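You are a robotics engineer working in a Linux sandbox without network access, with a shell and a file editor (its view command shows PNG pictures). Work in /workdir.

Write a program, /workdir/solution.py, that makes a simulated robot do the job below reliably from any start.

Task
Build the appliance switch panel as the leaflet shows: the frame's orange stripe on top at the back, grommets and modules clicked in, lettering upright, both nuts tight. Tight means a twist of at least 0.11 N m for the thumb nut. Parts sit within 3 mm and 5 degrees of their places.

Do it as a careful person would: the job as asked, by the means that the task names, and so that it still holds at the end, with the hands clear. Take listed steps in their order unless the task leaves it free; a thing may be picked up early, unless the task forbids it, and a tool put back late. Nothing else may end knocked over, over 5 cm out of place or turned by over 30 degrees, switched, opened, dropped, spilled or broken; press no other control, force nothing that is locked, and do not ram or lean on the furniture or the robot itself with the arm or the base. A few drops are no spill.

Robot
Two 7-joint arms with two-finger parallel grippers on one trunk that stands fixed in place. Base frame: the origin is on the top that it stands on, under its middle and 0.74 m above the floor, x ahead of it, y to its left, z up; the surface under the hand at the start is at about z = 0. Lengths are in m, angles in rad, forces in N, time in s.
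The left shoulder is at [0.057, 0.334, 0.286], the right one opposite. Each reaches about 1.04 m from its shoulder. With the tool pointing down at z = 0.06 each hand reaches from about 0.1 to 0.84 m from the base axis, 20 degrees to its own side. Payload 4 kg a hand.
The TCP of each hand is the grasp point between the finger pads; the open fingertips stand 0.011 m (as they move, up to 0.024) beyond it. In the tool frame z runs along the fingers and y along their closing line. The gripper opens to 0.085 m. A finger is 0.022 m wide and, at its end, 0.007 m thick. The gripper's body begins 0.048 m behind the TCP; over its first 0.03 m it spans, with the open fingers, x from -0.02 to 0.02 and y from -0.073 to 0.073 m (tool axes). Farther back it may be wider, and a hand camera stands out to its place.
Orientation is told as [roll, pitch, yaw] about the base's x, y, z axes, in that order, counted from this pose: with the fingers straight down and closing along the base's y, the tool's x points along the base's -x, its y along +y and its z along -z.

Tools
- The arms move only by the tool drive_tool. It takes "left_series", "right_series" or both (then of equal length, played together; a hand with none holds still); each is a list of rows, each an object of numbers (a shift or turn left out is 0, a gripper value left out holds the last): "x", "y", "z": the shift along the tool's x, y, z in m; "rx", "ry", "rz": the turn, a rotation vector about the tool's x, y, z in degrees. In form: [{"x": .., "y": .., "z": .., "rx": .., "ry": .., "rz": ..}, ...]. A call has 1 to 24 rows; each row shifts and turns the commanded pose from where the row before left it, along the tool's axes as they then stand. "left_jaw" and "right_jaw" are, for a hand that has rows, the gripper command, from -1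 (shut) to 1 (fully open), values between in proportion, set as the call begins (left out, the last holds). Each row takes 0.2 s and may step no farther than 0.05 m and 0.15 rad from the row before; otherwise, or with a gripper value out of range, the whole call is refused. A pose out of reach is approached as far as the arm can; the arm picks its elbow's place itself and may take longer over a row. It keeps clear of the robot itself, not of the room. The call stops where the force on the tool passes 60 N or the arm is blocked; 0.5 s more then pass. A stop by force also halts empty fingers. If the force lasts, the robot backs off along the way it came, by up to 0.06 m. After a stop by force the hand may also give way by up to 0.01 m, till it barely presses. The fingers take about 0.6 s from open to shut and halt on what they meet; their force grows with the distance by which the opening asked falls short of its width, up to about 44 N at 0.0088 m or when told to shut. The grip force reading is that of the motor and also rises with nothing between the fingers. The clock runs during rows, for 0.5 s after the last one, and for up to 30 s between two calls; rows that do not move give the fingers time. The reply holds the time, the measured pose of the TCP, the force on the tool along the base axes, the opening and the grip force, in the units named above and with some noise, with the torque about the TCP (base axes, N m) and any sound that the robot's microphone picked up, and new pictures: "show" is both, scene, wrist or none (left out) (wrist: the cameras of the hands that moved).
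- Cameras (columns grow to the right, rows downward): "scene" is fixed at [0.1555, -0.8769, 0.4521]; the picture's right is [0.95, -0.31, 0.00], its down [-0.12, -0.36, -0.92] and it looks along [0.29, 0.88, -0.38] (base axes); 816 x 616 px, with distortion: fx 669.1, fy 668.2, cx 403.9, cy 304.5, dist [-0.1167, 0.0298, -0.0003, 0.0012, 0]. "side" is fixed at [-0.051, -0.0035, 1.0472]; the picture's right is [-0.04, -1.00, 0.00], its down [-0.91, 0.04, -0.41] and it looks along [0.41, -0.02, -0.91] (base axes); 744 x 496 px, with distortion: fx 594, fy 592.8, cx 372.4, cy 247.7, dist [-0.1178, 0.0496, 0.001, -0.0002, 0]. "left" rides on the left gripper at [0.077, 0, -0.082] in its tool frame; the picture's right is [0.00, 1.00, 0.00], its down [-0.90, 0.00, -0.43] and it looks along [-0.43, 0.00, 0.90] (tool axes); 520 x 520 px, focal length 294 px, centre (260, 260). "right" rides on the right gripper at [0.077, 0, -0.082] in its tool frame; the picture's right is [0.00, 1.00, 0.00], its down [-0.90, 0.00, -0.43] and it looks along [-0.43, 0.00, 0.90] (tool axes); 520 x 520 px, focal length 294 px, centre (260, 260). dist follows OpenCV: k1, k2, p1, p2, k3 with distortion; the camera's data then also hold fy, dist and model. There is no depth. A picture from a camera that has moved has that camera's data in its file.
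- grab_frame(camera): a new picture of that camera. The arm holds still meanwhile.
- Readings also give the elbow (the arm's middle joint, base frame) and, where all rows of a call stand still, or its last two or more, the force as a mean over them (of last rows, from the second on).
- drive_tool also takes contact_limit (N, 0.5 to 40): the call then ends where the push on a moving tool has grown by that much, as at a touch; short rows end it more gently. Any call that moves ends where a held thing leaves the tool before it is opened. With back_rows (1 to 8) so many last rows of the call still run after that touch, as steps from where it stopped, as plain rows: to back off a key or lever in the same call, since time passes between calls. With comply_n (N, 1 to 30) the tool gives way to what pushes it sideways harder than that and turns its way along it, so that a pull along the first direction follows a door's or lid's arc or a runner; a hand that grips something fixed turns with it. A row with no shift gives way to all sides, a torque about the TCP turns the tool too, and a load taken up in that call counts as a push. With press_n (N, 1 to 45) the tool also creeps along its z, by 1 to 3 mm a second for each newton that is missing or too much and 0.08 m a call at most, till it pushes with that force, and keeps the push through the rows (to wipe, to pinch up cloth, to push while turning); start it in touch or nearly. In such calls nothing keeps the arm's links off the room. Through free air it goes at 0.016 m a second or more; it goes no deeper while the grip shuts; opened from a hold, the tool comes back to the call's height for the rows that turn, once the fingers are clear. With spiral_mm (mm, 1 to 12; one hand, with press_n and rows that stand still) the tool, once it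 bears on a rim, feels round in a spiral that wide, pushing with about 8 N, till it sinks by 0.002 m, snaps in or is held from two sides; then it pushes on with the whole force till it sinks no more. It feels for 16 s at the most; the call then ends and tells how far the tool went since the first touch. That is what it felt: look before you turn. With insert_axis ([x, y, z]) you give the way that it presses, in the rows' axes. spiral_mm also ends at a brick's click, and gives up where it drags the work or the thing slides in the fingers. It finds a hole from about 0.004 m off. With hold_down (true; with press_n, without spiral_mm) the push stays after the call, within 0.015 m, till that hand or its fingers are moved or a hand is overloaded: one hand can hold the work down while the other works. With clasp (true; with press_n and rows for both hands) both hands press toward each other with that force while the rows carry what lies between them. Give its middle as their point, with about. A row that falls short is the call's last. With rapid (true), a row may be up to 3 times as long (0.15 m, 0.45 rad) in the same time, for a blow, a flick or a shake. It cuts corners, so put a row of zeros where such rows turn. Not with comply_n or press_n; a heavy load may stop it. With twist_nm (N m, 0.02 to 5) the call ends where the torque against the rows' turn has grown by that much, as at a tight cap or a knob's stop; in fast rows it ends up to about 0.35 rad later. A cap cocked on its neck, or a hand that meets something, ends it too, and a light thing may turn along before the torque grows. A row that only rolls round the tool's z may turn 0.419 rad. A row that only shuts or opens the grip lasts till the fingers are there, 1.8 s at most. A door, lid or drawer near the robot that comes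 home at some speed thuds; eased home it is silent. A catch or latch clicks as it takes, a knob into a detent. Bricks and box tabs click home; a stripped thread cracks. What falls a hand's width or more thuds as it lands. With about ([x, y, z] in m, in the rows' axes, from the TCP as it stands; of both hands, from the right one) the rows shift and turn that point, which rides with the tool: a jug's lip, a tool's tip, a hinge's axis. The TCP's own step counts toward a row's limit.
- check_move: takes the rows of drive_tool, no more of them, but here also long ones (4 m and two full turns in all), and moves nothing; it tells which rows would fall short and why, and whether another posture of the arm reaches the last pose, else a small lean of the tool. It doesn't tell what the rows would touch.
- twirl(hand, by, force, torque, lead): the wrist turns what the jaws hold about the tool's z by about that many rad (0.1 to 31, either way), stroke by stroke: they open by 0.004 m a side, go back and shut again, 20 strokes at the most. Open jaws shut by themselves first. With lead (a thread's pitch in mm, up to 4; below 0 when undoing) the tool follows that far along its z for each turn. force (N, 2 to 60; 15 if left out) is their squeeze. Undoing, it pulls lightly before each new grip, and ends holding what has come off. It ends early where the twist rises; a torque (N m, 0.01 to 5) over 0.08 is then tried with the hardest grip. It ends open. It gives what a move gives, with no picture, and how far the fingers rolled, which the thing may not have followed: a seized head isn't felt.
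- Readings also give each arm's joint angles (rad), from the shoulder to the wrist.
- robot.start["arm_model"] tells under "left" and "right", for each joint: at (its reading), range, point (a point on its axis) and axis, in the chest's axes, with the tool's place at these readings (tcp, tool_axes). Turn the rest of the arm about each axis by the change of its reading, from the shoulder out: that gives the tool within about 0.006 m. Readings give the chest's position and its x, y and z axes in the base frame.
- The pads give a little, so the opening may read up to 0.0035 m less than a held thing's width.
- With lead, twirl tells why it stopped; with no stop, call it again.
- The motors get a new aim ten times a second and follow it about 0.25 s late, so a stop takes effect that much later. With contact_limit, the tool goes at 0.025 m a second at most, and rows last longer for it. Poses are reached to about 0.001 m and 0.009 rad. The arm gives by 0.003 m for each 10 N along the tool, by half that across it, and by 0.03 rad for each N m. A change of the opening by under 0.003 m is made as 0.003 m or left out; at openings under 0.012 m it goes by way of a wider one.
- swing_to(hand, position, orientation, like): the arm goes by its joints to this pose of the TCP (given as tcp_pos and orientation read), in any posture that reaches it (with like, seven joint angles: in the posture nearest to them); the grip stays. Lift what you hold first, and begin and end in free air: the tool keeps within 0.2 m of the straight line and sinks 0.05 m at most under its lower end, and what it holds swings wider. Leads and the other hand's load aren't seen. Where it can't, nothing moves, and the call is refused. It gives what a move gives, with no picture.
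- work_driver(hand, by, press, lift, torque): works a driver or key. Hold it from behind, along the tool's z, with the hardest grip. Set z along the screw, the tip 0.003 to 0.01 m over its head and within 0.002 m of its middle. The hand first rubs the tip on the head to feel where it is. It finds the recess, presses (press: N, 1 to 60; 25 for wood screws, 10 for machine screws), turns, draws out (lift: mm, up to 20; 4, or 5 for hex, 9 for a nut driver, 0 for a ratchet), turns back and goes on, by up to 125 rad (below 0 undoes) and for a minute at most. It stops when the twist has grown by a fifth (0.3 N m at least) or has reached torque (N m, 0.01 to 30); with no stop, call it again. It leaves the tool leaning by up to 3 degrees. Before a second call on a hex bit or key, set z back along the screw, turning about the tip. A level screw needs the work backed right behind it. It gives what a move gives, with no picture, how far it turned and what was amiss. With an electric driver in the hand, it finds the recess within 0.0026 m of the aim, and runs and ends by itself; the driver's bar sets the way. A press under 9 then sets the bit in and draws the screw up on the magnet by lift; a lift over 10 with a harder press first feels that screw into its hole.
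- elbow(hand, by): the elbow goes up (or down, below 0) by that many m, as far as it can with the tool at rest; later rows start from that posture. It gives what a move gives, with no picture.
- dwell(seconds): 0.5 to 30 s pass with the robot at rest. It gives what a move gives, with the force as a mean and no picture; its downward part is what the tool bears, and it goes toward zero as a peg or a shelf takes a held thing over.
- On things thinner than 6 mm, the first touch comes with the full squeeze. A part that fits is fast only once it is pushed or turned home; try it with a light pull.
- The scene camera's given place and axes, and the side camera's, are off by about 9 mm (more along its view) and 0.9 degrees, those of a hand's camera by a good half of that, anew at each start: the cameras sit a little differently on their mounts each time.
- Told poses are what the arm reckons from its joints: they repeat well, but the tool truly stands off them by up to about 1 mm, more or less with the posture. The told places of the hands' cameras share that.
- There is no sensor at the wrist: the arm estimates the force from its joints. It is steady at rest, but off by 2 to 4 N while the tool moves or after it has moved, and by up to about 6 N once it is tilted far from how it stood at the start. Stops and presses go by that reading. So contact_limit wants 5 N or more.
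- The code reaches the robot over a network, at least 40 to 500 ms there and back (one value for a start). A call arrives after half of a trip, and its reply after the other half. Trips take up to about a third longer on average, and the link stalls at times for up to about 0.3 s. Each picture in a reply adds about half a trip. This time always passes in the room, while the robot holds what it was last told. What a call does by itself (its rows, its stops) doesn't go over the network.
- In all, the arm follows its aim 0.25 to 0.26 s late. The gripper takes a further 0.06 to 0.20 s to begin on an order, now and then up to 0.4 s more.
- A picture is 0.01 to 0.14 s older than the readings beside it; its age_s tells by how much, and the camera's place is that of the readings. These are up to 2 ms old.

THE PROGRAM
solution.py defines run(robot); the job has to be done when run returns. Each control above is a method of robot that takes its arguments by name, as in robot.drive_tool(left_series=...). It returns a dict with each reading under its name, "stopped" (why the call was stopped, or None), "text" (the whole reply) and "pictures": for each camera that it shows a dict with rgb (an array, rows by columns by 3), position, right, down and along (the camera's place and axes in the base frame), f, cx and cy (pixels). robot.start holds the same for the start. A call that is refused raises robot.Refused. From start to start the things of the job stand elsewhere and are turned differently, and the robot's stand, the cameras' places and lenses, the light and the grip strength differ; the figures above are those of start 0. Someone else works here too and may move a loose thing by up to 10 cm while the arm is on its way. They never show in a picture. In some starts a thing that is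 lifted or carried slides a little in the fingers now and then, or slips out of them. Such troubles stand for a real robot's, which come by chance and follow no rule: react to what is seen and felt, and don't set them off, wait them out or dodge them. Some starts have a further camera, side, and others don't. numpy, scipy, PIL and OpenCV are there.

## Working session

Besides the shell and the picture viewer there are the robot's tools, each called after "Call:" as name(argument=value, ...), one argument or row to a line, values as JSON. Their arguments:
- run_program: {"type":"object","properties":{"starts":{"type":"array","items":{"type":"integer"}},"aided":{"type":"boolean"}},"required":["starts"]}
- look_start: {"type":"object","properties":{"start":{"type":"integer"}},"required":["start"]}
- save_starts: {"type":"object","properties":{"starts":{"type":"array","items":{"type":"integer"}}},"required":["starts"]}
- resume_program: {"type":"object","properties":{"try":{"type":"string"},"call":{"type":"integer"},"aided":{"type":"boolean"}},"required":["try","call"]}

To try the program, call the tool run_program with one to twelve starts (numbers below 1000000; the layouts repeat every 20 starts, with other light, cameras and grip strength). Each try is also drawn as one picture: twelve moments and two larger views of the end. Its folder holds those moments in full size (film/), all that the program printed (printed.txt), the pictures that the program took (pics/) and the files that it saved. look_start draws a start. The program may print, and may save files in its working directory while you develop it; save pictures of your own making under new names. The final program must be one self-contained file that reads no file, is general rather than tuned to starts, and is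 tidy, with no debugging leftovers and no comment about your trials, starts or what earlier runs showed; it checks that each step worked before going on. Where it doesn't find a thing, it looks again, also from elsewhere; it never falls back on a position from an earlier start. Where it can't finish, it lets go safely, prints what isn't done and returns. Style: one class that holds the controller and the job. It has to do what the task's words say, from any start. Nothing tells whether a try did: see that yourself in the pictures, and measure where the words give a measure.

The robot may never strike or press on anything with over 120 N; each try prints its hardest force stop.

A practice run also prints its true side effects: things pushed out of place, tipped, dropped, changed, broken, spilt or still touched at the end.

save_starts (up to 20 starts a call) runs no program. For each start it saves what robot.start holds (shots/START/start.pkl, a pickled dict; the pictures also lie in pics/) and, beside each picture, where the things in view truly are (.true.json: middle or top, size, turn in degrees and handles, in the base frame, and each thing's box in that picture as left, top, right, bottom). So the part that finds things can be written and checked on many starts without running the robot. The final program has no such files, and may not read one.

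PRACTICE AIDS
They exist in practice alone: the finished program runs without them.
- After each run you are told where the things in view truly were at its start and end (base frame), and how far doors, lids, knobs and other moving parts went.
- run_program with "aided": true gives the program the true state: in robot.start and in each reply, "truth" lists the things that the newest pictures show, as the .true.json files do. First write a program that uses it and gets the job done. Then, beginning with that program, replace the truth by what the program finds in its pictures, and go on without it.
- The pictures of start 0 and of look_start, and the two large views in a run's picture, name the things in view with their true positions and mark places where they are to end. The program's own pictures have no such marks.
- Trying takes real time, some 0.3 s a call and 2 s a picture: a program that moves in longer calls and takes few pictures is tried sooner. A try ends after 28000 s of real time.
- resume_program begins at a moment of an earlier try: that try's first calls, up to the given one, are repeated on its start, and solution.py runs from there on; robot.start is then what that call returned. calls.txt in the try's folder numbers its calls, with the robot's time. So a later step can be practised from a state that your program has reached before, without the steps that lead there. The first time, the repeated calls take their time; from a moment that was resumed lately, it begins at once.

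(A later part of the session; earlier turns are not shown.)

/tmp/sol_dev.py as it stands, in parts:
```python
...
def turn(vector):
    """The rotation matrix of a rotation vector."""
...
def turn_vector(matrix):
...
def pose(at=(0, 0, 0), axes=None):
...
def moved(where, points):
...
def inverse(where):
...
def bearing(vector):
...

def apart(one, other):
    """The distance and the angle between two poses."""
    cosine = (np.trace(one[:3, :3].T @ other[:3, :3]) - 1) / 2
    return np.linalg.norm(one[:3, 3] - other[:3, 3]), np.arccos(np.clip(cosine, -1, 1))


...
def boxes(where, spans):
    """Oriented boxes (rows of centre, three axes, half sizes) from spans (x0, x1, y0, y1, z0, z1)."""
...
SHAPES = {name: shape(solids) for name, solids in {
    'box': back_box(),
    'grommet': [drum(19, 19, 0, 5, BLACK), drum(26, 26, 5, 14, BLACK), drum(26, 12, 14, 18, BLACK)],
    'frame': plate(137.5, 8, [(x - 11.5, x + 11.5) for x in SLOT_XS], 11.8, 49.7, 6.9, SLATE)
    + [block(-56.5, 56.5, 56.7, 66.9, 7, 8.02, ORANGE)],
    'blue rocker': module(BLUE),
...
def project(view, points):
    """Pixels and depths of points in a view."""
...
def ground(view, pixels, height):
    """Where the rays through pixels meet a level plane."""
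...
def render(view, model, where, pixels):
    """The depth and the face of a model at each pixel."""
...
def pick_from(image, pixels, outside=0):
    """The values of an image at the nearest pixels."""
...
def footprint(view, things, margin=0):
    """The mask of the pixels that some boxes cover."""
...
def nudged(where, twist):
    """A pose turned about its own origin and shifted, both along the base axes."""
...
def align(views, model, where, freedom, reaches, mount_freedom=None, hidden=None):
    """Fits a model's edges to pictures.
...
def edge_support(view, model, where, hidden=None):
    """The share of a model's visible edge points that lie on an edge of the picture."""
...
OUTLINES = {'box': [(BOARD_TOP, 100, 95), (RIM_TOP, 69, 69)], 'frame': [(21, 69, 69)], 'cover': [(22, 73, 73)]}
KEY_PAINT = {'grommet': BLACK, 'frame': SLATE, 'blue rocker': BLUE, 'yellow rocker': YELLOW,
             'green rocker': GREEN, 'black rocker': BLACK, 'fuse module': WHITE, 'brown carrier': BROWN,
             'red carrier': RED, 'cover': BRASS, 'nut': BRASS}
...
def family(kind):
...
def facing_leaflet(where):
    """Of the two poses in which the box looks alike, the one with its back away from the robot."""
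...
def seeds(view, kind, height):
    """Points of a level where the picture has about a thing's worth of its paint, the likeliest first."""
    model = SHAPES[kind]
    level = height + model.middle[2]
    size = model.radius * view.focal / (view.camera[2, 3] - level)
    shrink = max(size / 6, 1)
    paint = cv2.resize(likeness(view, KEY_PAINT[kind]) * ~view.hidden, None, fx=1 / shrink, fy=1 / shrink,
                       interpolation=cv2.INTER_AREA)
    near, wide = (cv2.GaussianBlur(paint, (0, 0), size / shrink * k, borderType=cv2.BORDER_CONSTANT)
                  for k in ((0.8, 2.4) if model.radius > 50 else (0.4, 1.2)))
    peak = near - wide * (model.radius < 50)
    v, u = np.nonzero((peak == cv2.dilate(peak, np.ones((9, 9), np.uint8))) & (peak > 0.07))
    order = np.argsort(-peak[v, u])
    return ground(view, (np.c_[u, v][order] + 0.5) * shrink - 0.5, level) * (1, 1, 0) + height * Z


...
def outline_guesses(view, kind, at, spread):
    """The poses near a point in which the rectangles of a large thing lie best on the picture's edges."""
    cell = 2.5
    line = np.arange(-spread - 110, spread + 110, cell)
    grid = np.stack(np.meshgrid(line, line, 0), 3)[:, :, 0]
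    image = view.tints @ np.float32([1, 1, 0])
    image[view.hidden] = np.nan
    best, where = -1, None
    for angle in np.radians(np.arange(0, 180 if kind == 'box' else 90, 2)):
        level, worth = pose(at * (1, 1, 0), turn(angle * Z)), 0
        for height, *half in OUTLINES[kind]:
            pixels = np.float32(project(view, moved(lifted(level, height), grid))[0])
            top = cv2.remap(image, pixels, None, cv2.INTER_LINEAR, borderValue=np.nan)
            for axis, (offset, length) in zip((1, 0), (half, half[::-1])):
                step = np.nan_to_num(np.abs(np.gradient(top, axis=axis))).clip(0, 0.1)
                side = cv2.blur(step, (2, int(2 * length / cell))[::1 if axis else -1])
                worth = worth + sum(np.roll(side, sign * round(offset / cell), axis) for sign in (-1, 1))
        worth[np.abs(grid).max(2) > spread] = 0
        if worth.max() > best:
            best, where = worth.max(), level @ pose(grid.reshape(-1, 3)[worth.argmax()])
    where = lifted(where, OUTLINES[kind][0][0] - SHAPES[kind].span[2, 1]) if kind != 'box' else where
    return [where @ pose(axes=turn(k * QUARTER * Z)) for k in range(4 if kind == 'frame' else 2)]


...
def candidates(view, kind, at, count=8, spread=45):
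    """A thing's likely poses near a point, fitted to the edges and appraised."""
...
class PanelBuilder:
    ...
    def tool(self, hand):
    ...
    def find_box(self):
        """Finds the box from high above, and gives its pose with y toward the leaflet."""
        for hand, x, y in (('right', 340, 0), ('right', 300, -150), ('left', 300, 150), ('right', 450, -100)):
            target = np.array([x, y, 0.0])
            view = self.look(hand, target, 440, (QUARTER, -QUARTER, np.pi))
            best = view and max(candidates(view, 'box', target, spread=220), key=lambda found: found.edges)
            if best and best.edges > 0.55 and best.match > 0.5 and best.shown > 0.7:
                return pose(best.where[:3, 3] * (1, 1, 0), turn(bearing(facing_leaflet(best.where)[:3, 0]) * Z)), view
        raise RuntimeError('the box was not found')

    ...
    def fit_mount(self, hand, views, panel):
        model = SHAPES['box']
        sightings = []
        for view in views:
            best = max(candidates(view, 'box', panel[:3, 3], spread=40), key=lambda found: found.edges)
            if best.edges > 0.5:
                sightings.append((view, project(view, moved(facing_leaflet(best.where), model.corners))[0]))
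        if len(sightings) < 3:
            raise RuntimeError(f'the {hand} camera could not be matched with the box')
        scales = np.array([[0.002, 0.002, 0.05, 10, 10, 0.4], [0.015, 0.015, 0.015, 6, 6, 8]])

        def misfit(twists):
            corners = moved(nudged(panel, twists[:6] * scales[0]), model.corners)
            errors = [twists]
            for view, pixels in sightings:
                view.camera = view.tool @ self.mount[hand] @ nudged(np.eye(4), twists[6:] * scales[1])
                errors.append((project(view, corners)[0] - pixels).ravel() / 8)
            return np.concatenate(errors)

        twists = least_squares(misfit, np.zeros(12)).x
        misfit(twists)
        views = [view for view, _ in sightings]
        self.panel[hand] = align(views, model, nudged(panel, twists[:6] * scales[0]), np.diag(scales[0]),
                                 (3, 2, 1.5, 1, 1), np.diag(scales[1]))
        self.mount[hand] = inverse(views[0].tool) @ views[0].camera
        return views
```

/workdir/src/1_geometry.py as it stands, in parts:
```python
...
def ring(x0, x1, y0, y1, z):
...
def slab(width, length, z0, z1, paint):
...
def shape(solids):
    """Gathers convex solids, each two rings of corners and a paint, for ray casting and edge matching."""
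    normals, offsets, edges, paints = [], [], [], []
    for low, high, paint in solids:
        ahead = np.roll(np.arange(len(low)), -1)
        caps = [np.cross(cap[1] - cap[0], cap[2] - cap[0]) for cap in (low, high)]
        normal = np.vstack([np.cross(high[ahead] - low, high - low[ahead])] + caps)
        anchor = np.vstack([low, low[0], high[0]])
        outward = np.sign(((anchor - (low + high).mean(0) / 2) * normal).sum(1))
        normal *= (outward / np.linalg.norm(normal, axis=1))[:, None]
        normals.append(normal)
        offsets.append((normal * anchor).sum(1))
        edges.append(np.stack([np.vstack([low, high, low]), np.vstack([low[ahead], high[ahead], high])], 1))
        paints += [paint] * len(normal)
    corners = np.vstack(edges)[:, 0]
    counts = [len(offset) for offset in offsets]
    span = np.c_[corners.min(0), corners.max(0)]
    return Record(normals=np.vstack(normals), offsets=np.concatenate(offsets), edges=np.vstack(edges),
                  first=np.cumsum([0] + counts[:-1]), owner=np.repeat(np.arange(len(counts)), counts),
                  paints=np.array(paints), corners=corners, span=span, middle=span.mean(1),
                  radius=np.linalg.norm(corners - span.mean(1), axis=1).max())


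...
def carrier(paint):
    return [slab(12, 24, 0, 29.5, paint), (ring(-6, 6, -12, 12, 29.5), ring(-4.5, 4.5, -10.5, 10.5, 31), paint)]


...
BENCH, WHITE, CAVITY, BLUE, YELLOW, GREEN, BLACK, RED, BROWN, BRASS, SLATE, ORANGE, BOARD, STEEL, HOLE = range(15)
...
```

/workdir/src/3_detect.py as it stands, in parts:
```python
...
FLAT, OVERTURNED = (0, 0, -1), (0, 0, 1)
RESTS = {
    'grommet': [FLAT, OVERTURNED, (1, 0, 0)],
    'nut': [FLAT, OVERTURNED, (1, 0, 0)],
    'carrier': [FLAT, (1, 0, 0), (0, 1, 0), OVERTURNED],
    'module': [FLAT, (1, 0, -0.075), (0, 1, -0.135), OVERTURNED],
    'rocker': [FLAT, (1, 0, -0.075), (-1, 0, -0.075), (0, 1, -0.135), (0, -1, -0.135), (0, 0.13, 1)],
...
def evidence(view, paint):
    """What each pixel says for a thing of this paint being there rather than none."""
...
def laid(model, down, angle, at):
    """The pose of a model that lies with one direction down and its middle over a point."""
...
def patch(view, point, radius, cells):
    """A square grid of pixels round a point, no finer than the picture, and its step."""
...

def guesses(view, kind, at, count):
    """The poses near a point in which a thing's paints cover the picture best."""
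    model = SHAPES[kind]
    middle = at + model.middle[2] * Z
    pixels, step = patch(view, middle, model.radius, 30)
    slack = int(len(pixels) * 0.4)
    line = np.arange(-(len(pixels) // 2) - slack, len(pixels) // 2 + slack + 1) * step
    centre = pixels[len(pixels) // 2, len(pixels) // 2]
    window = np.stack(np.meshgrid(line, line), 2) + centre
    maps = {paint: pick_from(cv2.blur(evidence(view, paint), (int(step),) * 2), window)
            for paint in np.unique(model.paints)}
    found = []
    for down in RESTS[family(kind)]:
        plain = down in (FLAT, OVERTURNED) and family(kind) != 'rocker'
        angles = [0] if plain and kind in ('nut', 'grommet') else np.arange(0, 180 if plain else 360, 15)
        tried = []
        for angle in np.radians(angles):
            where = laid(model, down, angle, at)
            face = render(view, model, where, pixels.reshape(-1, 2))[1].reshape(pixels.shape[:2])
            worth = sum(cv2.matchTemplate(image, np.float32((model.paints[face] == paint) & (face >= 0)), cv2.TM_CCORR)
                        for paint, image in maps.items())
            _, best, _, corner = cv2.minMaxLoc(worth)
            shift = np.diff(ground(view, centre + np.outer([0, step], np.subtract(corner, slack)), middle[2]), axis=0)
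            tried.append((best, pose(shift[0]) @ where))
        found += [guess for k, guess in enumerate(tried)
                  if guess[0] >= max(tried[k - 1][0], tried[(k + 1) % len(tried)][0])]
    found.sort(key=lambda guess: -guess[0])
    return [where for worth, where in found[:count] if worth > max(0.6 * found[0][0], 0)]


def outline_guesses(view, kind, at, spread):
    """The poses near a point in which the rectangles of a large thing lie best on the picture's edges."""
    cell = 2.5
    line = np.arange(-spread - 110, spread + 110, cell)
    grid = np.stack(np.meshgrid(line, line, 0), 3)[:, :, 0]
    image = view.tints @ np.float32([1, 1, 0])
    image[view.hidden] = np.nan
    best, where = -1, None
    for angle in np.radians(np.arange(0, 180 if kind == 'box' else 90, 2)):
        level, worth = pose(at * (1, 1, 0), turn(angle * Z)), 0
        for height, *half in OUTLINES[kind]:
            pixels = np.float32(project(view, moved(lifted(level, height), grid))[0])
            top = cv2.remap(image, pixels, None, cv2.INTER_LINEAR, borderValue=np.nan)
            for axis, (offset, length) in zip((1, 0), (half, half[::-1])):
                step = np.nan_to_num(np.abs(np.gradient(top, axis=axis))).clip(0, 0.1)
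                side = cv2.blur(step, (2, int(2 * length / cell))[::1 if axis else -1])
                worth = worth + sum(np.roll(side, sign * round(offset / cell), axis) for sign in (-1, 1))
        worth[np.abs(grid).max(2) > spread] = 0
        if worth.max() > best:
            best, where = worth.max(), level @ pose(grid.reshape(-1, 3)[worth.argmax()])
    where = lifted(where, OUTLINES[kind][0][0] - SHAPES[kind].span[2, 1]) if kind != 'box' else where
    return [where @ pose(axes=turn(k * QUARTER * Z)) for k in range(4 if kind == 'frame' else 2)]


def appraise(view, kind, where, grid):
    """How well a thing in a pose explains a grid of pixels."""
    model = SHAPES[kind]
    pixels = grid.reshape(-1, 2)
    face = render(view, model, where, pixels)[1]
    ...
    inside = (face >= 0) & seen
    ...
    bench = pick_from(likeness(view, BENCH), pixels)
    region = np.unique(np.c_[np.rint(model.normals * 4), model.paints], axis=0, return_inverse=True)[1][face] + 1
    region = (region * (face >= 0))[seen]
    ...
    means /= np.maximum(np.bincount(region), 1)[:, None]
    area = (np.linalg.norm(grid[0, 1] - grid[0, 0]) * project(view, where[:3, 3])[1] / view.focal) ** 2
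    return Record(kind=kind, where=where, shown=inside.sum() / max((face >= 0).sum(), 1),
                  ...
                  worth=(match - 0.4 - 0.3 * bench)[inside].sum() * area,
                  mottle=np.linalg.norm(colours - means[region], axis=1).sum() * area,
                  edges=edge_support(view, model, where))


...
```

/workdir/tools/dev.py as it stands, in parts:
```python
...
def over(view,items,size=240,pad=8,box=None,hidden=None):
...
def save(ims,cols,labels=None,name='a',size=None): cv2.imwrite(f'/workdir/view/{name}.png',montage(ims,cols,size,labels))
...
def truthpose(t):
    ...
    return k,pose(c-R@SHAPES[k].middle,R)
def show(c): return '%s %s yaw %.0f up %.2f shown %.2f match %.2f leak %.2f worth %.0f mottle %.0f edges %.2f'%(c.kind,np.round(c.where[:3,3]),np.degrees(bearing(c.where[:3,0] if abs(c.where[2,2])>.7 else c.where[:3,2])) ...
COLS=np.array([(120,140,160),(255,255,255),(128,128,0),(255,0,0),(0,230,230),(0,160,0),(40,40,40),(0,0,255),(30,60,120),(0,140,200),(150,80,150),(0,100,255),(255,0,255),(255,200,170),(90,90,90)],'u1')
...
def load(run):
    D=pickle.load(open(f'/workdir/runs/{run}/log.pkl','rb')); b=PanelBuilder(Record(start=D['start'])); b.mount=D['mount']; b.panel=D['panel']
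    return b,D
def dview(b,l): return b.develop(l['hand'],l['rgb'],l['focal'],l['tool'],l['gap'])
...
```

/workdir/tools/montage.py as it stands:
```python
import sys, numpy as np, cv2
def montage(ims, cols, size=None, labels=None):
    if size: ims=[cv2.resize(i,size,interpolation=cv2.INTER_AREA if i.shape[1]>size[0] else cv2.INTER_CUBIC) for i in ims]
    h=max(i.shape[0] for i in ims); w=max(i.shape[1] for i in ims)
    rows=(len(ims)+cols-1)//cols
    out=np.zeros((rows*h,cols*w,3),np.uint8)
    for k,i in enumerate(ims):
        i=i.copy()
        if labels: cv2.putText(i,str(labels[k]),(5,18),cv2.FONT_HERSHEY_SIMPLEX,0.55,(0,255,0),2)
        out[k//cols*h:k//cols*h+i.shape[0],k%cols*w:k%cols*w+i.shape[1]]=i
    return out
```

View /workdir/view/a.png

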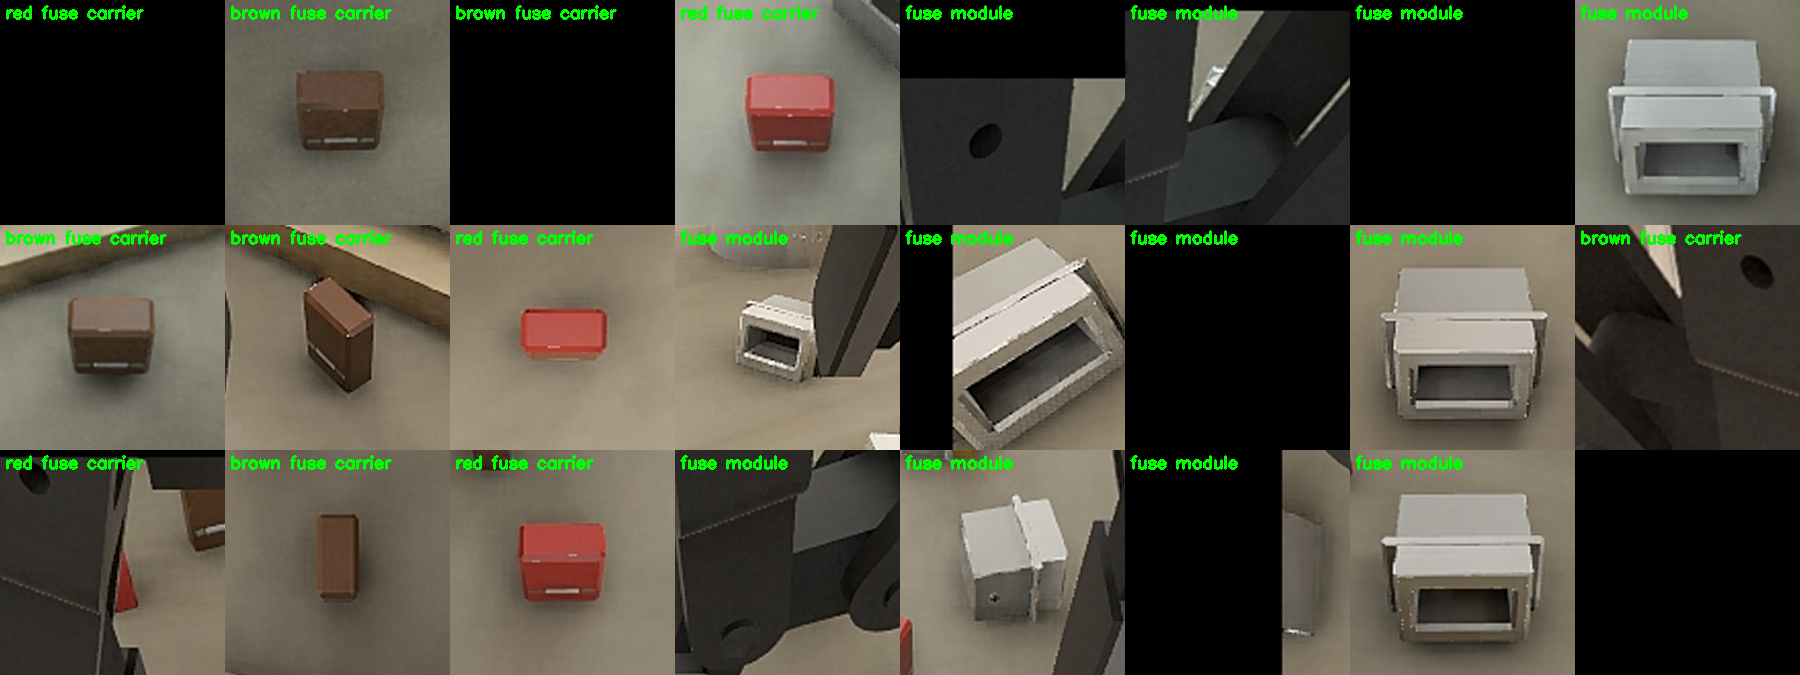

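View /workdir/start0/pics/000_side.png

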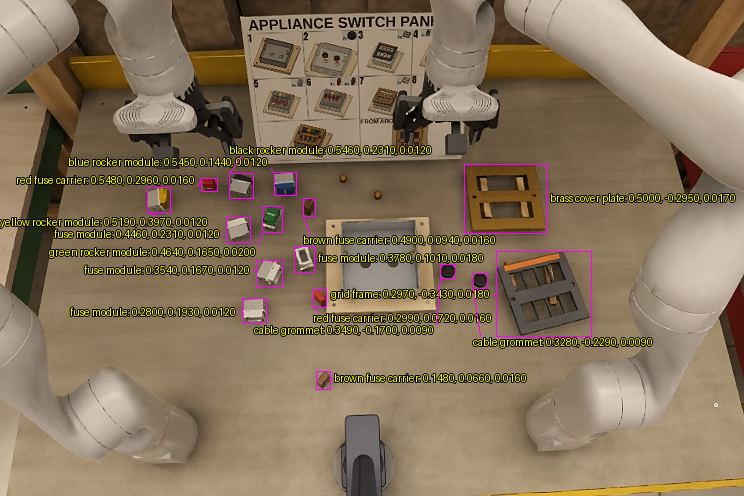

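```bash
cd /workdir; export OMP_NUM_THREADS=1; python3 - <<'E'
import re
s=open('src/3_detect.py').read()
s=s.replace("level, worth = pose(at * (1, 1, 0), turn(angle * Z)), 0","level, worth = pose(at, turn(angle * Z)), 0")
s=s.replace("""    near, wide = (cv2.GaussianBlur(paint, (0, 0), size / shrink * k, borderType=cv2.BORDER_CONSTANT)
                  for k in ((0.8, 2.4) if model.radius > 50 else (0.4, 1.2)))
    peak = near - wide * (model.radius < 50)
""","""    near, wide = (cv2.GaussianBlur(paint, (0, 0), size / shrink * k, borderType=cv2.BORDER_CONSTANT) for k in (0.4, 1.2))
    peak = near - wide
""")
open('src/3_detect.py','w').write(s)
s=open('src/6_look.py').read()
a=s.index("        sightings = []\n"); b=s.index("        scales = np.array")
s=s[:a]+"""        found = [[box for height in (-8, 0, 8) for box in candidates(view, 'box', panel[:3, 3] + height * Z, spread=35)]
                 for view in views]

        def best_along(axis):
            return [max(some, key=lambda box: box.edges * (abs(box.where[:3, 0] @ axis) > 0.95)) for some in found]

        best = max(map(best_along, panel[:3, :2].T), key=lambda some: sum(box.edges for box in some))
        panel = facing_leaflet(levelled(max(best, key=lambda box: box.edges).where))
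        sightings = [(view, project(view, moved(facing_leaflet(box.where), model.corners))[0])
                     for view, box in zip(views, best) if box.edges > 0.5 and abs(box.where[:3, 0] @ panel[:3, 0]) > 0.95]
        if len(sightings) < 3:
            return False
"""+s[b:]
s=s.replace("""        views = [view for view, _ in sightings]
        self.panel[hand] = align(views, model, nudged(panel, twists[:6] * scales[0]), np.diag(scales[0]),
                                 (3, 2, 1.5, 1, 1), np.diag(scales[1]))
        self.mount[hand] = inverse(views[0].tool) @ views[0].camera
        return views
""","""        views = [view for view, _ in sightings]
        panel = align(views, model, nudged(panel, twists[:6] * scales[0]), np.diag(scales[0]),
                      (3, 2, 1.5, 1, 1), np.diag(scales[1]))
        if np.median([edge_support(view, model, panel) for view in views]) < 0.55:
            return False
        self.panel[hand], self.mount[hand] = panel, inverse(views[0].tool) @ views[0].camera
        return True
""")
s=s.replace("return pose(best.where[:3, 3] * (1, 1, 0), turn(bearing(facing_leaflet(best.where)[:3, 0]) * Z)), view","return facing_leaflet(levelled(best.where))")
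open('src/6_look.py','w').write(s)
s=open('src/1_geometry.py').read()
s=s.replace('''def apart(''','''def levelled(where):
    """A pose set down level on the bench."""
    return pose(where[:3, 3] * (1, 1, 0), turn(bearing(where[:3, 0]) * Z))


def apart(''')
open('src/1_geometry.py','w').write(s)
E
cat > /tmp/a.py <<'E'
exec(open('/workdir/tools/dev.py').read())
import sol_dev
cal={}
for run in ('009_start1','010_start9','010_start7','010_start14','010_start11','010_start16'):
    b,D=load(run); b.mount=dict(b.told_mount); b.panel={}
    l=D['log'][0]; v=dview(b,l); best=max(candidates(v,'box',np.array([340,0,0.]),spread=220),key=lambda f:f.edges); panel=facing_leaflet(levelled(best.where))
    for hand in ('right','left'):
        V=[dview(b,l) for l in D['log'] if l['tag']=='cal' and l['hand']==hand]
        if not V: continue
        t=time.time(); ok=b.fit_mount(hand,V,panel); d=inverse(b.told_mount[hand])@b.mount[hand]
        if not ok: print(run,hand,'FAIL'); continue
        for v in V: v.camera=v.tool@b.mount[hand]
        print(run,hand,len(V),np.round(np.degrees(turn_vector(d[:3,:3])),2),np.round(d[:3,3],2),np.round(b.panel[hand][:3,3],2),np.round(np.degrees(turn_vector(b.panel[hand][:3,:3])),2),[round(float(edge_support(v,SHAPES['box'],b.panel[hand])),2) for v in V],'%.1fs'%(time.time()-t))
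    D['mount']=b.mount; D['panel']=b.panel; pickle.dump(D,open(f'/workdir/runs/{run}/log.pkl','wb'))
E
python3 /tmp/a.py
```

```text
009_start1 right 5 [-0.2  -0.02  0.26] [-0.92 -2.22  3.18] [365.26  59.74  -0.04] [ -0.08   0.06 -89.82] [0.93, 0.81, 0.69, 0.88, 0.86] 3.8s
009_start1 left 5 [ 0.07 -0.87 -0.32] [-2.7  4.2  4.9] [365.11  58.91  -0.42] [ -0.    -0.09 -90.2 ] [0.88, 0.78, 0.9, 0.88, 0.82] 3.7s
010_start9 right 5 [-0.25 -0.3  -0.18] [ 1.66 -1.63 -9.7 ] [286.66 -53.75  -0.49] [ -0.    -0.01 -44.4 ] [0.89, 0.79, 0.82, 0.86, 0.79] 3.7s
010_start9 left 5 [ 0.19 -0.5   0.05] [-4.81  2.61 -1.06] [285.53 -52.81  -0.26] [ -0.01   0.08 -44.91] [0.83, 0.76, 0.85, 0.84, 0.74] 3.7s
010_start7 right 5 [-0.28 -0.23 -0.26] [-0.16  0.78  1.8 ] [314.75 -40.19  -0.25] [ -0.08   0.09 -90.28] [0.92, 0.82, 0.86, 0.9, 0.88] 3.8s
010_start7 left 5 [-0.25 -0.05 -0.05] [ 2.7  -4.06  3.  ] [315.12 -39.82  -0.23] [ -0.16   0.08 -90.02] [0.95, 0.79, 0.87, 0.9, 0.92] 3.8s
010_start14 right 5 [-0.38  0.4   0.37] [-1.35  3.73  3.26] [364.4  -40.11   0.17] [ -0.09   0.12 -89.67] [0.85, 0.83, 0.82, 0.82, 0.75] 4.0s
010_start14 left 5 [ 0.06 -0.15  0.24] [-0.33 -2.41 -0.23] [364.56 -39.99  -0.26] [ -0.13   0.14 -89.86] [0.94, 0.78, 0.84, 0.86, 0.87] 3.9s
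010_start11 right 5 [0.47 0.42 0.8 ] [-1.04  4.84 -4.62] [315.19 110.93  -0.25] [  0.12   0.1  -90.09] [0.9, 0.75, 0.85, 0.87, 0.9] 3.8s
010_start11 left 5 [-0.01 -0.21 -0.29] [ 3.91 -0.78  0.92] [314.61 109.98  -0.05] [ -0.     0.02 -90.26] [0.89, 0.76, 0.88, 0.87, 0.84] 3.9s
010_start16 right 5 [-0.05 -0.06 -0.36] [-8.8  -4.48 -9.6 ] [364.73 109.85  -0.03] [ -0.03   0.03 -89.98] [0.83, 0.73, 0.82, 0.81, 0.78] 3.9s
```

```bash
cd /workdir; export OMP_NUM_THREADS=1; cat > /tmp/ev.py <<'E'
exec(open('/workdir/tools/dev.py').read())
out=[]
for run in sys.argv[1:]:
    b,D=load(run); P=b.panel['right']
    b.fixtures=np.vstack([b.fixtures,boxes(P,[(-100,100,-95,95,0,18),(-70,70,-70,70,0,58)]),boxes(P@pose((0,238,0),turn(-0.61*X)),[(-285,225,0,5,0,330)])])
    for i,l in enumerate(D['log']):
        if l['tag']=='box': continue
        v=dview(b,l); fx=footprint(v,b.fixtures[1:],2)
        T=[truthpose(t) for t in D['truth']]
        t0=time.time(); n=0
        for kind in KEY_PAINT:
            if kind in OUTLINES: continue
            for at in seeds(v,kind,0)[:8]:
                q=moved(inverse(P),at)
                if not(-520<q[0]<370 and -300<q[1]<370): continue
                px,dep=project(v,at+SHAPES[kind].middle[2]*Z)
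                if pick_from(fx,px[None],True)[0] or dep>520: continue
                C=candidates(v,kind,at); n+=1
                if not C: continue
                d=[(np.linalg.norm(moved(W,SHAPES[k].middle)[:2]-at[:2]),j) for j,(k,W) in enumerate(T) if k==kind]
                j=min(d)[1] if d and min(d)[0]<25 else None
                out.append(dict(run=run,i=i,tag=l['tag'],kind=kind,at=at,q=q,dep=dep,C=C,truth=None if j is None else T[j][1]))
        print(run,i,l['tag'],n,'%.1fs'%(time.time()-t0),flush=True)
pickle.dump(out,open('/tmp/ev_%s.pkl'%sys.argv[1],'wb'))
E
(python3 /tmp/ev.py 009_start1 010_start9 010_start7 > /tmp/e1.txt 2>&1 & python3 /tmp/ev.py 010_start14 010_start11 > /tmp/e2.txt 2>&1; wait); head -36 /tmp/e1.txt | tr '\n' ';'; tail -3 /tmp/e1.txt /tmp/e2.txt
```

```text
009_start1 1 cal 45 5.8s;009_start1 2 cal 33 3.9s;009_start1 3 cal 32 4.3s;009_start1 4 cal 22 2.6s;009_start1 5 cal 26 3.6s;009_start1 6 survey 47 6.2s;009_start1 7 survey 43 5.1s;009_start1 8 survey 41 4.6s;009_start1 9 survey 27 3.8s;009_start1 10 grid frame 27 4.3s;009_start1 11 red fuse carrier 14 1.7s;009_start1 12 brown fuse carrier 16 2.1s;009_start1 13 brass cover plate 47 6.4s;009_start1 14 cable grommet 46 5.6s;009_start1 15 cable grommet 35 4.9s;009_start1 16 cal 41 4.9s;009_start1 17 cal 23 3.0s;009_start1 18 cal 27 3.6s;009_start1 19 cal 25 4.0s;009_start1 20 cal 31 3.3s;009_start1 21 survey 29 4.5s;009_start1 22 survey 23 3.1s;009_start1 23 survey 23 3.3s;009_start1 24 survey 15 1.7s;009_start1 25 brown fuse carrier 38 4.0s;009_start1 26 red fuse carrier 43 5.2s;009_start1 27 blue rocker module 34 4.8s;009_start1 28 fuse module 27 3.3s;009_start1 29 yellow rocker module 21 2.5s;009_start1 30 fuse module 30 4.0s;009_start1 31 green rocker module 26 3.1s;009_start1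 32 fuse module 26 3.2s;009_start1 33 black rocker module 33 4.1s;009_start1 34 fuse module 13 2.1s;010_start9 1 cal 58 8.0s;010_start9 2 cal 33 3.9s;tail: option used in invalid context -- 3
```

```bash
cd /workdir; export OMP_NUM_THREADS=1; ls -la /tmp/ev_*.pkl; tail -n 2 /tmp/e1.txt; tail -n 2 /tmp/e2.txt; cat > /tmp/an.py <<'E'
exec(open('/workdir/tools/dev.py').read())
R=[r for f in glob.glob('/tmp/ev_*.pkl') for r in pickle.load(open(f,'rb'))]
def err(kind,W,T):
    m=SHAPES[kind].middle; d=np.linalg.norm((moved(W,m)-moved(T,m))[:2]); up=np.degrees(np.arccos(np.clip(W[:3,2]@T[:3,2],-1,1)))
    yy=0 if kind in('nut','grommet') else np.degrees(np.arccos(np.clip(abs(W[:3,1]@T[:3,1]),0,1)))
    return d,up,yy
def good(r,c): d,u,y=err(r['kind'],c.where,r['truth']); return d<4 and u<20 and y<12
def area(c): return SHAPES[c.kind].radius**2
if __name__=='__main__':
  TR=[r for r in R if r['truth'] is not None]
  for fam in ('grommet','carrier','rocker','module'):
    for lo,hi in ((0,190),(190,330),(330,520)):
        S=[r for r in TR if family(r['kind'])==fam and lo<r['dep']<=hi and max(c.shown for c in r['C'])>0.95]
        if not S: continue
        res=['any %.2f'%np.mean([any(good(r,c) for c in r['C']) for r in S])]
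        for name,f in dict(edges=lambda c:c.edges,worth=lambda c:c.worth,mottle=lambda c:-c.mottle,mix=lambda c:c.edges+(c.worth-3*c.mottle)/area(c)*0.5,mix2=lambda c:c.edges+(c.worth-6*c.mottle)/area(c)*0.3,mix3=lambda c:c.edges+(c.worth-2*c.mottle)/area(c)).items():
            res.append('%s %.2f'%(name,np.mean([good(r,max(r['C'],key=f)) for r in S])))
        print(fam,lo,hi,len(S),*res)
E
python3 /tmp/an.py
```

```text
-rw-r--r-- 1 agent agent 4239141 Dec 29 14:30 /tmp/ev_009_start1.pkl
-rw-r--r-- 1 agent agent 2843447 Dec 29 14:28 /tmp/ev_010_start14.pkl
010_start7 32 black rocker module 20 2.1s
010_start7 33 fuse module 14 2.1s
010_start11 33 black rocker module 31 3.9s
010_start11 34 fuse module 16 2.3s
grommet 0 190 10 any 1.00 edges 1.00 worth 1.00 mottle 0.20 mix 1.00 mix2 1.00 mix3 1.00
grommet 190 330 96 any 1.00 edges 1.00 worth 1.00 mottle 0.89 mix 0.99 mix2 0.99 mix3 0.99
grommet 330 520 40 any 1.00 edges 1.00 worth 1.00 mottle 0.97 mix 1.00 mix2 1.00 mix3 1.00
carrier 0 190 30 any 1.00 edges 0.70 worth 0.93 mottle 0.03 mix 0.13 mix2 0.13 mix3 0.13
carrier 190 330 101 any 0.98 edges 0.67 worth 0.88 mottle 0.02 mix 0.08 mix2 0.05 mix3 0.11
carrier 330 520 47 any 0.96 edges 0.43 worth 0.83 mottle 0.00 mix 0.00 mix2 0.00 mix3 0.00
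rocker 0 190 53 any 0.98 edges 0.98 worth 0.98 mottle 0.91 mix 0.96 mix2 0.92 mix3 0.96
rocker 190 330 52 any 1.00 edges 0.98 worth 0.96 mottle 0.96 mix 0.98 mix2 0.96 mix3 0.96
rocker 330 520 53 any 1.00 edges 0.96 worth 0.96 mottle 0.91 mix 0.96 mix2 0.92 mix3 0.96
module 0 190 40 any 0.88 edges 0.88 worth 0.72 mottle 0.28 mix 0.75 mix2 0.65 mix3 0.75
module 190 330 81 any 0.94 edges 0.94 worth 0.60 mottle 0.69 mix 0.91 mix2 0.91 mix3 0.91
module 330 520 29 any 0.97 edges 0.97 worth 0.66 mottle 0.72 mix 0.97 mix2 0.97 mix3 0.97
```

```bash
cd /workdir; export OMP_NUM_THREADS=1; cat > /tmp/a.py <<'E'
__name__='x'
exec(open('/tmp/an.py').read())
TR=[r for r in R if r['truth'] is not None and max(c.shown for c in r['C'])>0.95]
f=lambda c:c.edges+0.3*c.worth/area(c)
L={};ims=[];lab=[]
for fam in('module','rocker','carrier'):
  bad=[r for r in TR if family(r['kind'])==fam and not good(r,max(r['C'],key=f))]
  print(fam,len(bad),len([r for r in TR if family(r['kind'])==fam]))
  for r in bad[:16 if fam=='module' else 8]:
    if r['run'] not in L: L[r['run']]=load(r['run'])
    b,D=L[r['run']]; v=dview(b,D['log'][r['i']]); c=max(r['C'],key=f)
    ims.append(over(v,[(c.kind,c.where)],size=225,pad=20)); lab.append('%s %d e%.2f %s'%(r['run'][9:],r['i'],c.edges,np.round(err(c.kind,c.where,r['truth'])).astype(int)))
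save(ims,8,lab)
E
python3 /tmp/a.py
```

```text
module 11 150
rocker 3 158
carrier 39 178
```

View /workdir/view/a.png

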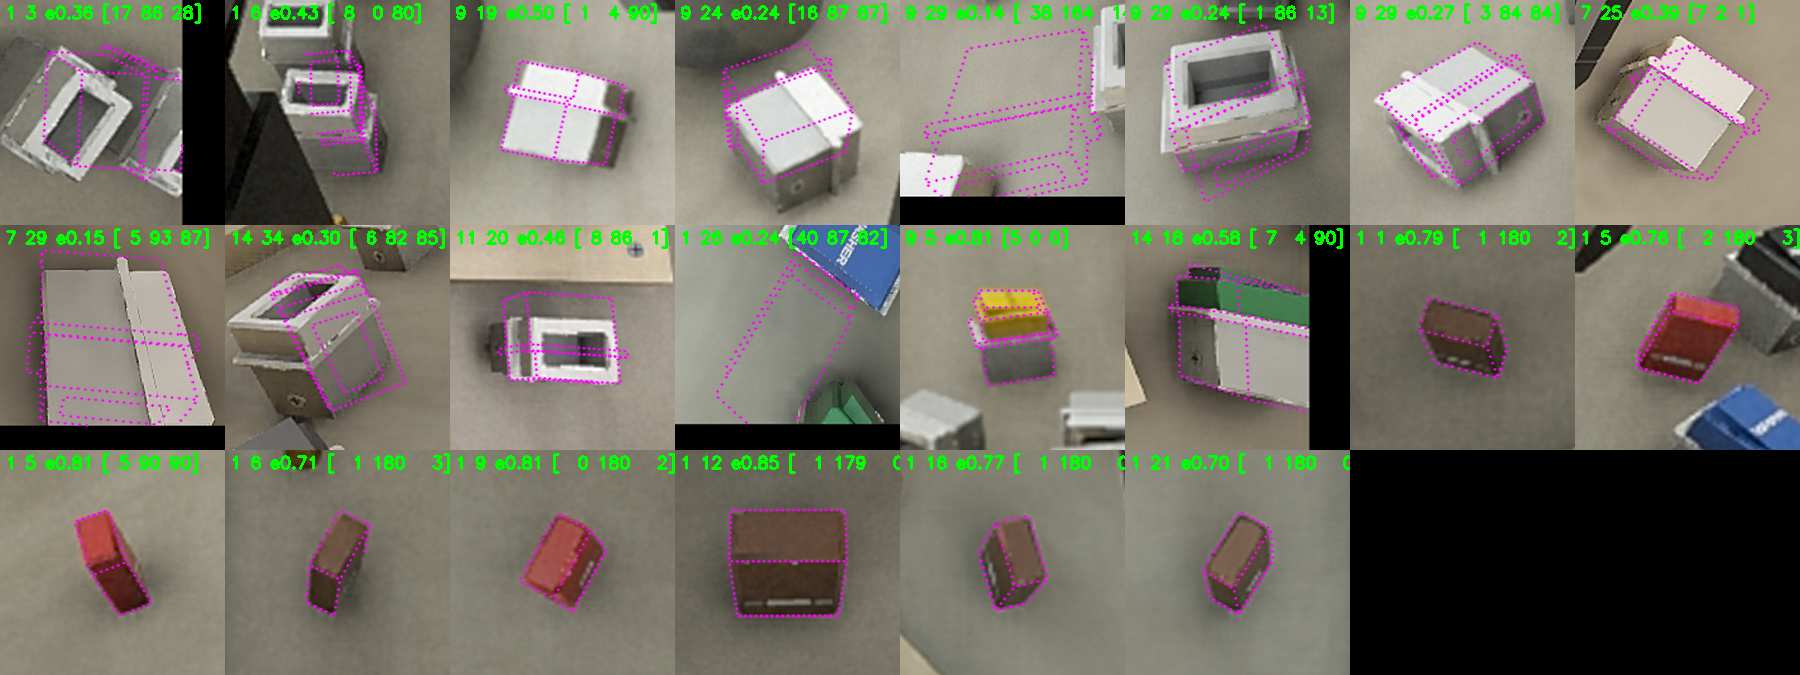

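```bash
cd /workdir; export OMP_NUM_THREADS=1; cat > /tmp/a.py <<'E'
__name__='x'
exec(open('/tmp/an.py').read())
TR=[r for r in R if r['truth'] is not None and 'carrier' in r['kind'] and r['dep']<190]
L={};ims=[]
for r in TR:
    G=[c for c in r['C'] if good(r,c) and c.shown>.95]
    if not G: continue
    if r['run'] not in L: L[r['run']]=load(r['run'])
    b,D=L[r['run']]; v=dview(b,D['log'][r['i']]); W=G[0].where; cam=moved(inverse(W),v.camera[:3,3])
    if abs(cam[0])<70: continue
    yy,zz=np.meshgrid(np.arange(-15,15,0.125),np.arange(34,-3,-0.125)); P=np.stack([0*yy+6*np.sign(cam[0]),yy,zz],2)
    im=cv2.remap(bgr(v),project(v,moved(W,P))[0].astype('f4'),None,cv2.INTER_CUBIC)
    for z in (0,5,10,31): cv2.line(im,(0,int((34-z)*8)),(30,int((34-z)*8)),(0,255,0))
    for y in (-12,-6,0,6,12): cv2.line(im,(int((y+15)*8),280),(int((y+15)*8),296),(0,255,0))
    ims.append(im)
save(ims[:7],7)
E
python3 /tmp/a.py
```

```text
(no output)
```

View /workdir/view/a.png

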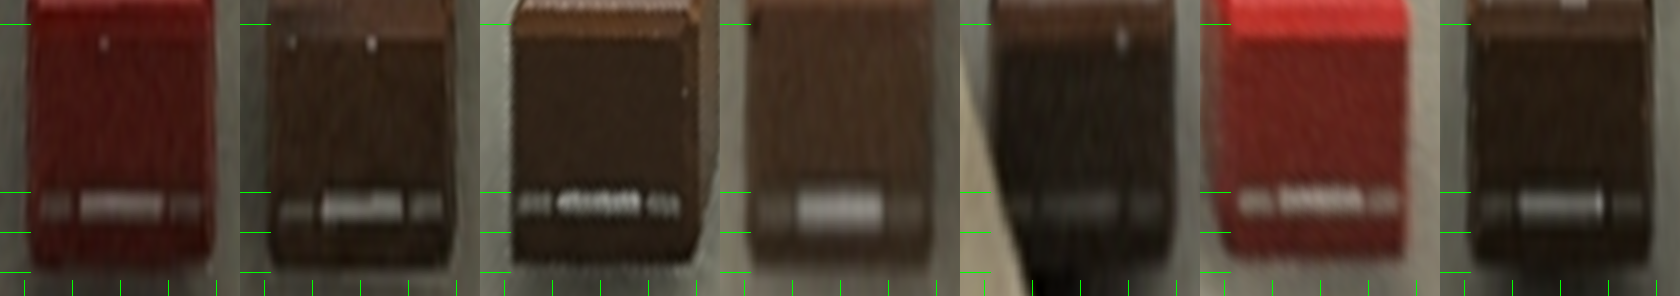

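```bash
cd /workdir; export OMP_NUM_THREADS=1; python3 - <<'E'
s=open('src/1_geometry.py').read()
s=s.replace("""    return [slab(12, 24, 0, 29.5, paint), (ring(-6, 6, -12, 12, 29.5), ring(-4.5, 4.5, -10.5, 10.5, 31), paint)]
""","""    return [slab(12, 24, 1, 29.5, paint), slab(12.04, 10.4, 6.5, 9.7, WHITE)] + [
        (ring(-6, 6, -12, 12, wide), ring(-4.5, 4.5, -10.5, 10.5, narrow), paint) for wide, narrow in ((1, 0), (29.5, 31))]
""")
s=s.replace("""    span = np.c_[corners.min(0), corners.max(0)]
    return Record(normals=np.vstack(normals),""","""    span = np.c_[corners.min(0), corners.max(0)]
    facets = np.unique(np.c_[np.rint(np.vstack(normals)), paints], axis=0, return_inverse=True)[1].ravel()
    return Record(facets=facets, normals=np.vstack(normals),""")
open('src/1_geometry.py','w').write(s)
s=open('src/3_detect.py').read()
s=s.replace("    'carrier': [FLAT, (1, 0, 0), (0, 1, 0), OVERTURNED],","    'carrier': [FLAT, (1, 0, 0), (0, 1, 0)],")
a=s.index("def guesses("); b=s.index("def outline_guesses")
s=s[:a]+'''def guesses(view, kind, at, count):
    """The poses near a point in which a thing's paints and edges cover the picture best."""
    model = SHAPES[kind]
    middle = at + model.middle[2] * Z
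    pixels, step = patch(view, middle, model.radius, 34)
    slack = int(len(pixels) * 0.4)
    line = np.arange(-(len(pixels) // 2) - slack, len(pixels) // 2 + slack + 1) * step
    centre = pixels[len(pixels) // 2, len(pixels) // 2]
    window = np.stack(np.meshgrid(line, line), 2) + centre
    paints = np.unique(model.paints)
    maps = [pick_from(cv2.blur(evidence(view, paint), (int(step),) * 2), window) for paint in paints]
    colours = pick_from(cv2.blur(view.tints, (int(step),) * 2), window)
    seen = ~pick_from(view.hidden, window, True)
    for axis in (0, 1):
        contrast = np.linalg.norm(np.gradient(colours, axis=axis), axis=2)
        maps.append(np.float32(np.minimum(contrast / 0.08, 1) - 0.45) * seen * 2.5)
    maps = np.stack(maps, 2)
    found = []
    for down in RESTS[family(kind)]:
        plain = down in (FLAT, OVERTURNED) and family(kind) != 'rocker'
        angles = [0] if plain and kind in ('nut', 'grommet') else np.arange(0, 180 if plain else 360, 12)
        tried = []
        for angle in np.radians(angles):
            where = laid(model, down, angle, at)
            face = render(view, model, where, pixels.reshape(-1, 2))[1].reshape(pixels.shape[:2])
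            facet = np.where(face < 0, -1, model.facets[face])
            masks = [(model.paints[face] == paint) & (face >= 0) for paint in paints]
            masks += [(np.gradient(facet, axis=axis) != 0) / 2 for axis in (0, 1)]
            worth = cv2.matchTemplate(maps, np.float32(np.stack(masks, 2)), cv2.TM_CCORR)
            _, best, _, corner = cv2.minMaxLoc(worth)
            shift = np.diff(ground(view, centre + np.outer([0, step], np.subtract(corner, slack)), middle[2]), axis=0)
            tried.append((best, pose(shift[0]) @ where))
        found += [guess for k, guess in enumerate(tried)
                  if guess[0] >= max(tried[k - 1][0], tried[(k + 1) % len(tried)][0])]
    found.sort(key=lambda guess: -guess[0])
    return [where for worth, where in found[:count] if worth > max(0.5 * found[0][0], 0)]


'''+s[b:]
a=s.index("    region = np.unique("); b=s.index("    area = (np.linalg")
s=s[:a]+s[b:]
s=s.replace("""                  mottle=np.linalg.norm(colours - means[region], axis=1).sum() * area,
""","")
open('src/3_detect.py','w').write(s)
E
sed -i 's/ mottle %.0f//; s/c.mottle,//' tools/dev.py
sed -i "s/if l\['tag'\]=='box': continue/if l['tag']=='box' or (l['tag']=='cal' and i%2): continue/" /tmp/ev.py
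sed -i "s/for name,f in dict(.*/for name,f in dict(edges=lambda c:c.edges,worth=lambda c:c.worth,mix=lambda c:c.edges+c.worth\/area(c)*0.1,mix2=lambda c:c.edges+c.worth\/area(c)*0.3,mix3=lambda c:c.edges+c.worth\/area(c)*0.6).items():/" /tmp/an.py
(python3 /tmp/ev.py 009_start1 010_start9 010_start7 > /tmp/e1.txt 2>&1 & sleep 2; python3 /tmp/ev.py 010_start14 010_start11 > /tmp/e2.txt 2>&1; wait); tail -n 2 /tmp/e1.txt; python3 /tmp/an.py
```

```text
010_start7 32 black rocker module 20 4.0s
010_start7 33 fuse module 14 3.4s
grommet 0 190 10 any 1.00 edges 1.00 worth 1.00 mix 1.00 mix2 1.00 mix3 1.00
grommet 190 330 63 any 1.00 edges 1.00 worth 1.00 mix 1.00 mix2 1.00 mix3 1.00
grommet 330 520 28 any 1.00 edges 1.00 worth 1.00 mix 1.00 mix2 1.00 mix3 1.00
carrier 0 190 30 any 1.00 edges 1.00 worth 0.93 mix 1.00 mix2 1.00 mix3 1.00
carrier 190 330 73 any 0.99 edges 0.97 worth 0.95 mix 0.97 mix2 0.99 mix3 0.99
carrier 330 520 28 any 0.96 edges 0.89 worth 0.86 mix 0.86 mix2 0.86 mix3 0.86
rocker 0 190 53 any 0.98 edges 0.98 worth 0.98 mix 0.98 mix2 0.98 mix3 0.98
rocker 190 330 43 any 1.00 edges 1.00 worth 0.95 mix 1.00 mix2 1.00 mix3 1.00
rocker 330 520 27 any 1.00 edges 0.96 worth 1.00 mix 1.00 mix2 1.00 mix3 1.00
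module 0 190 43 any 0.95 edges 0.93 worth 0.70 mix 0.93 mix2 0.95 mix3 0.93
module 190 330 65 any 1.00 edges 1.00 worth 0.62 mix 1.00 mix2 1.00 mix3 1.00
module 330 520 17 any 1.00 edges 1.00 worth 0.65 mix 1.00 mix2 1.00 mix3 1.00
```

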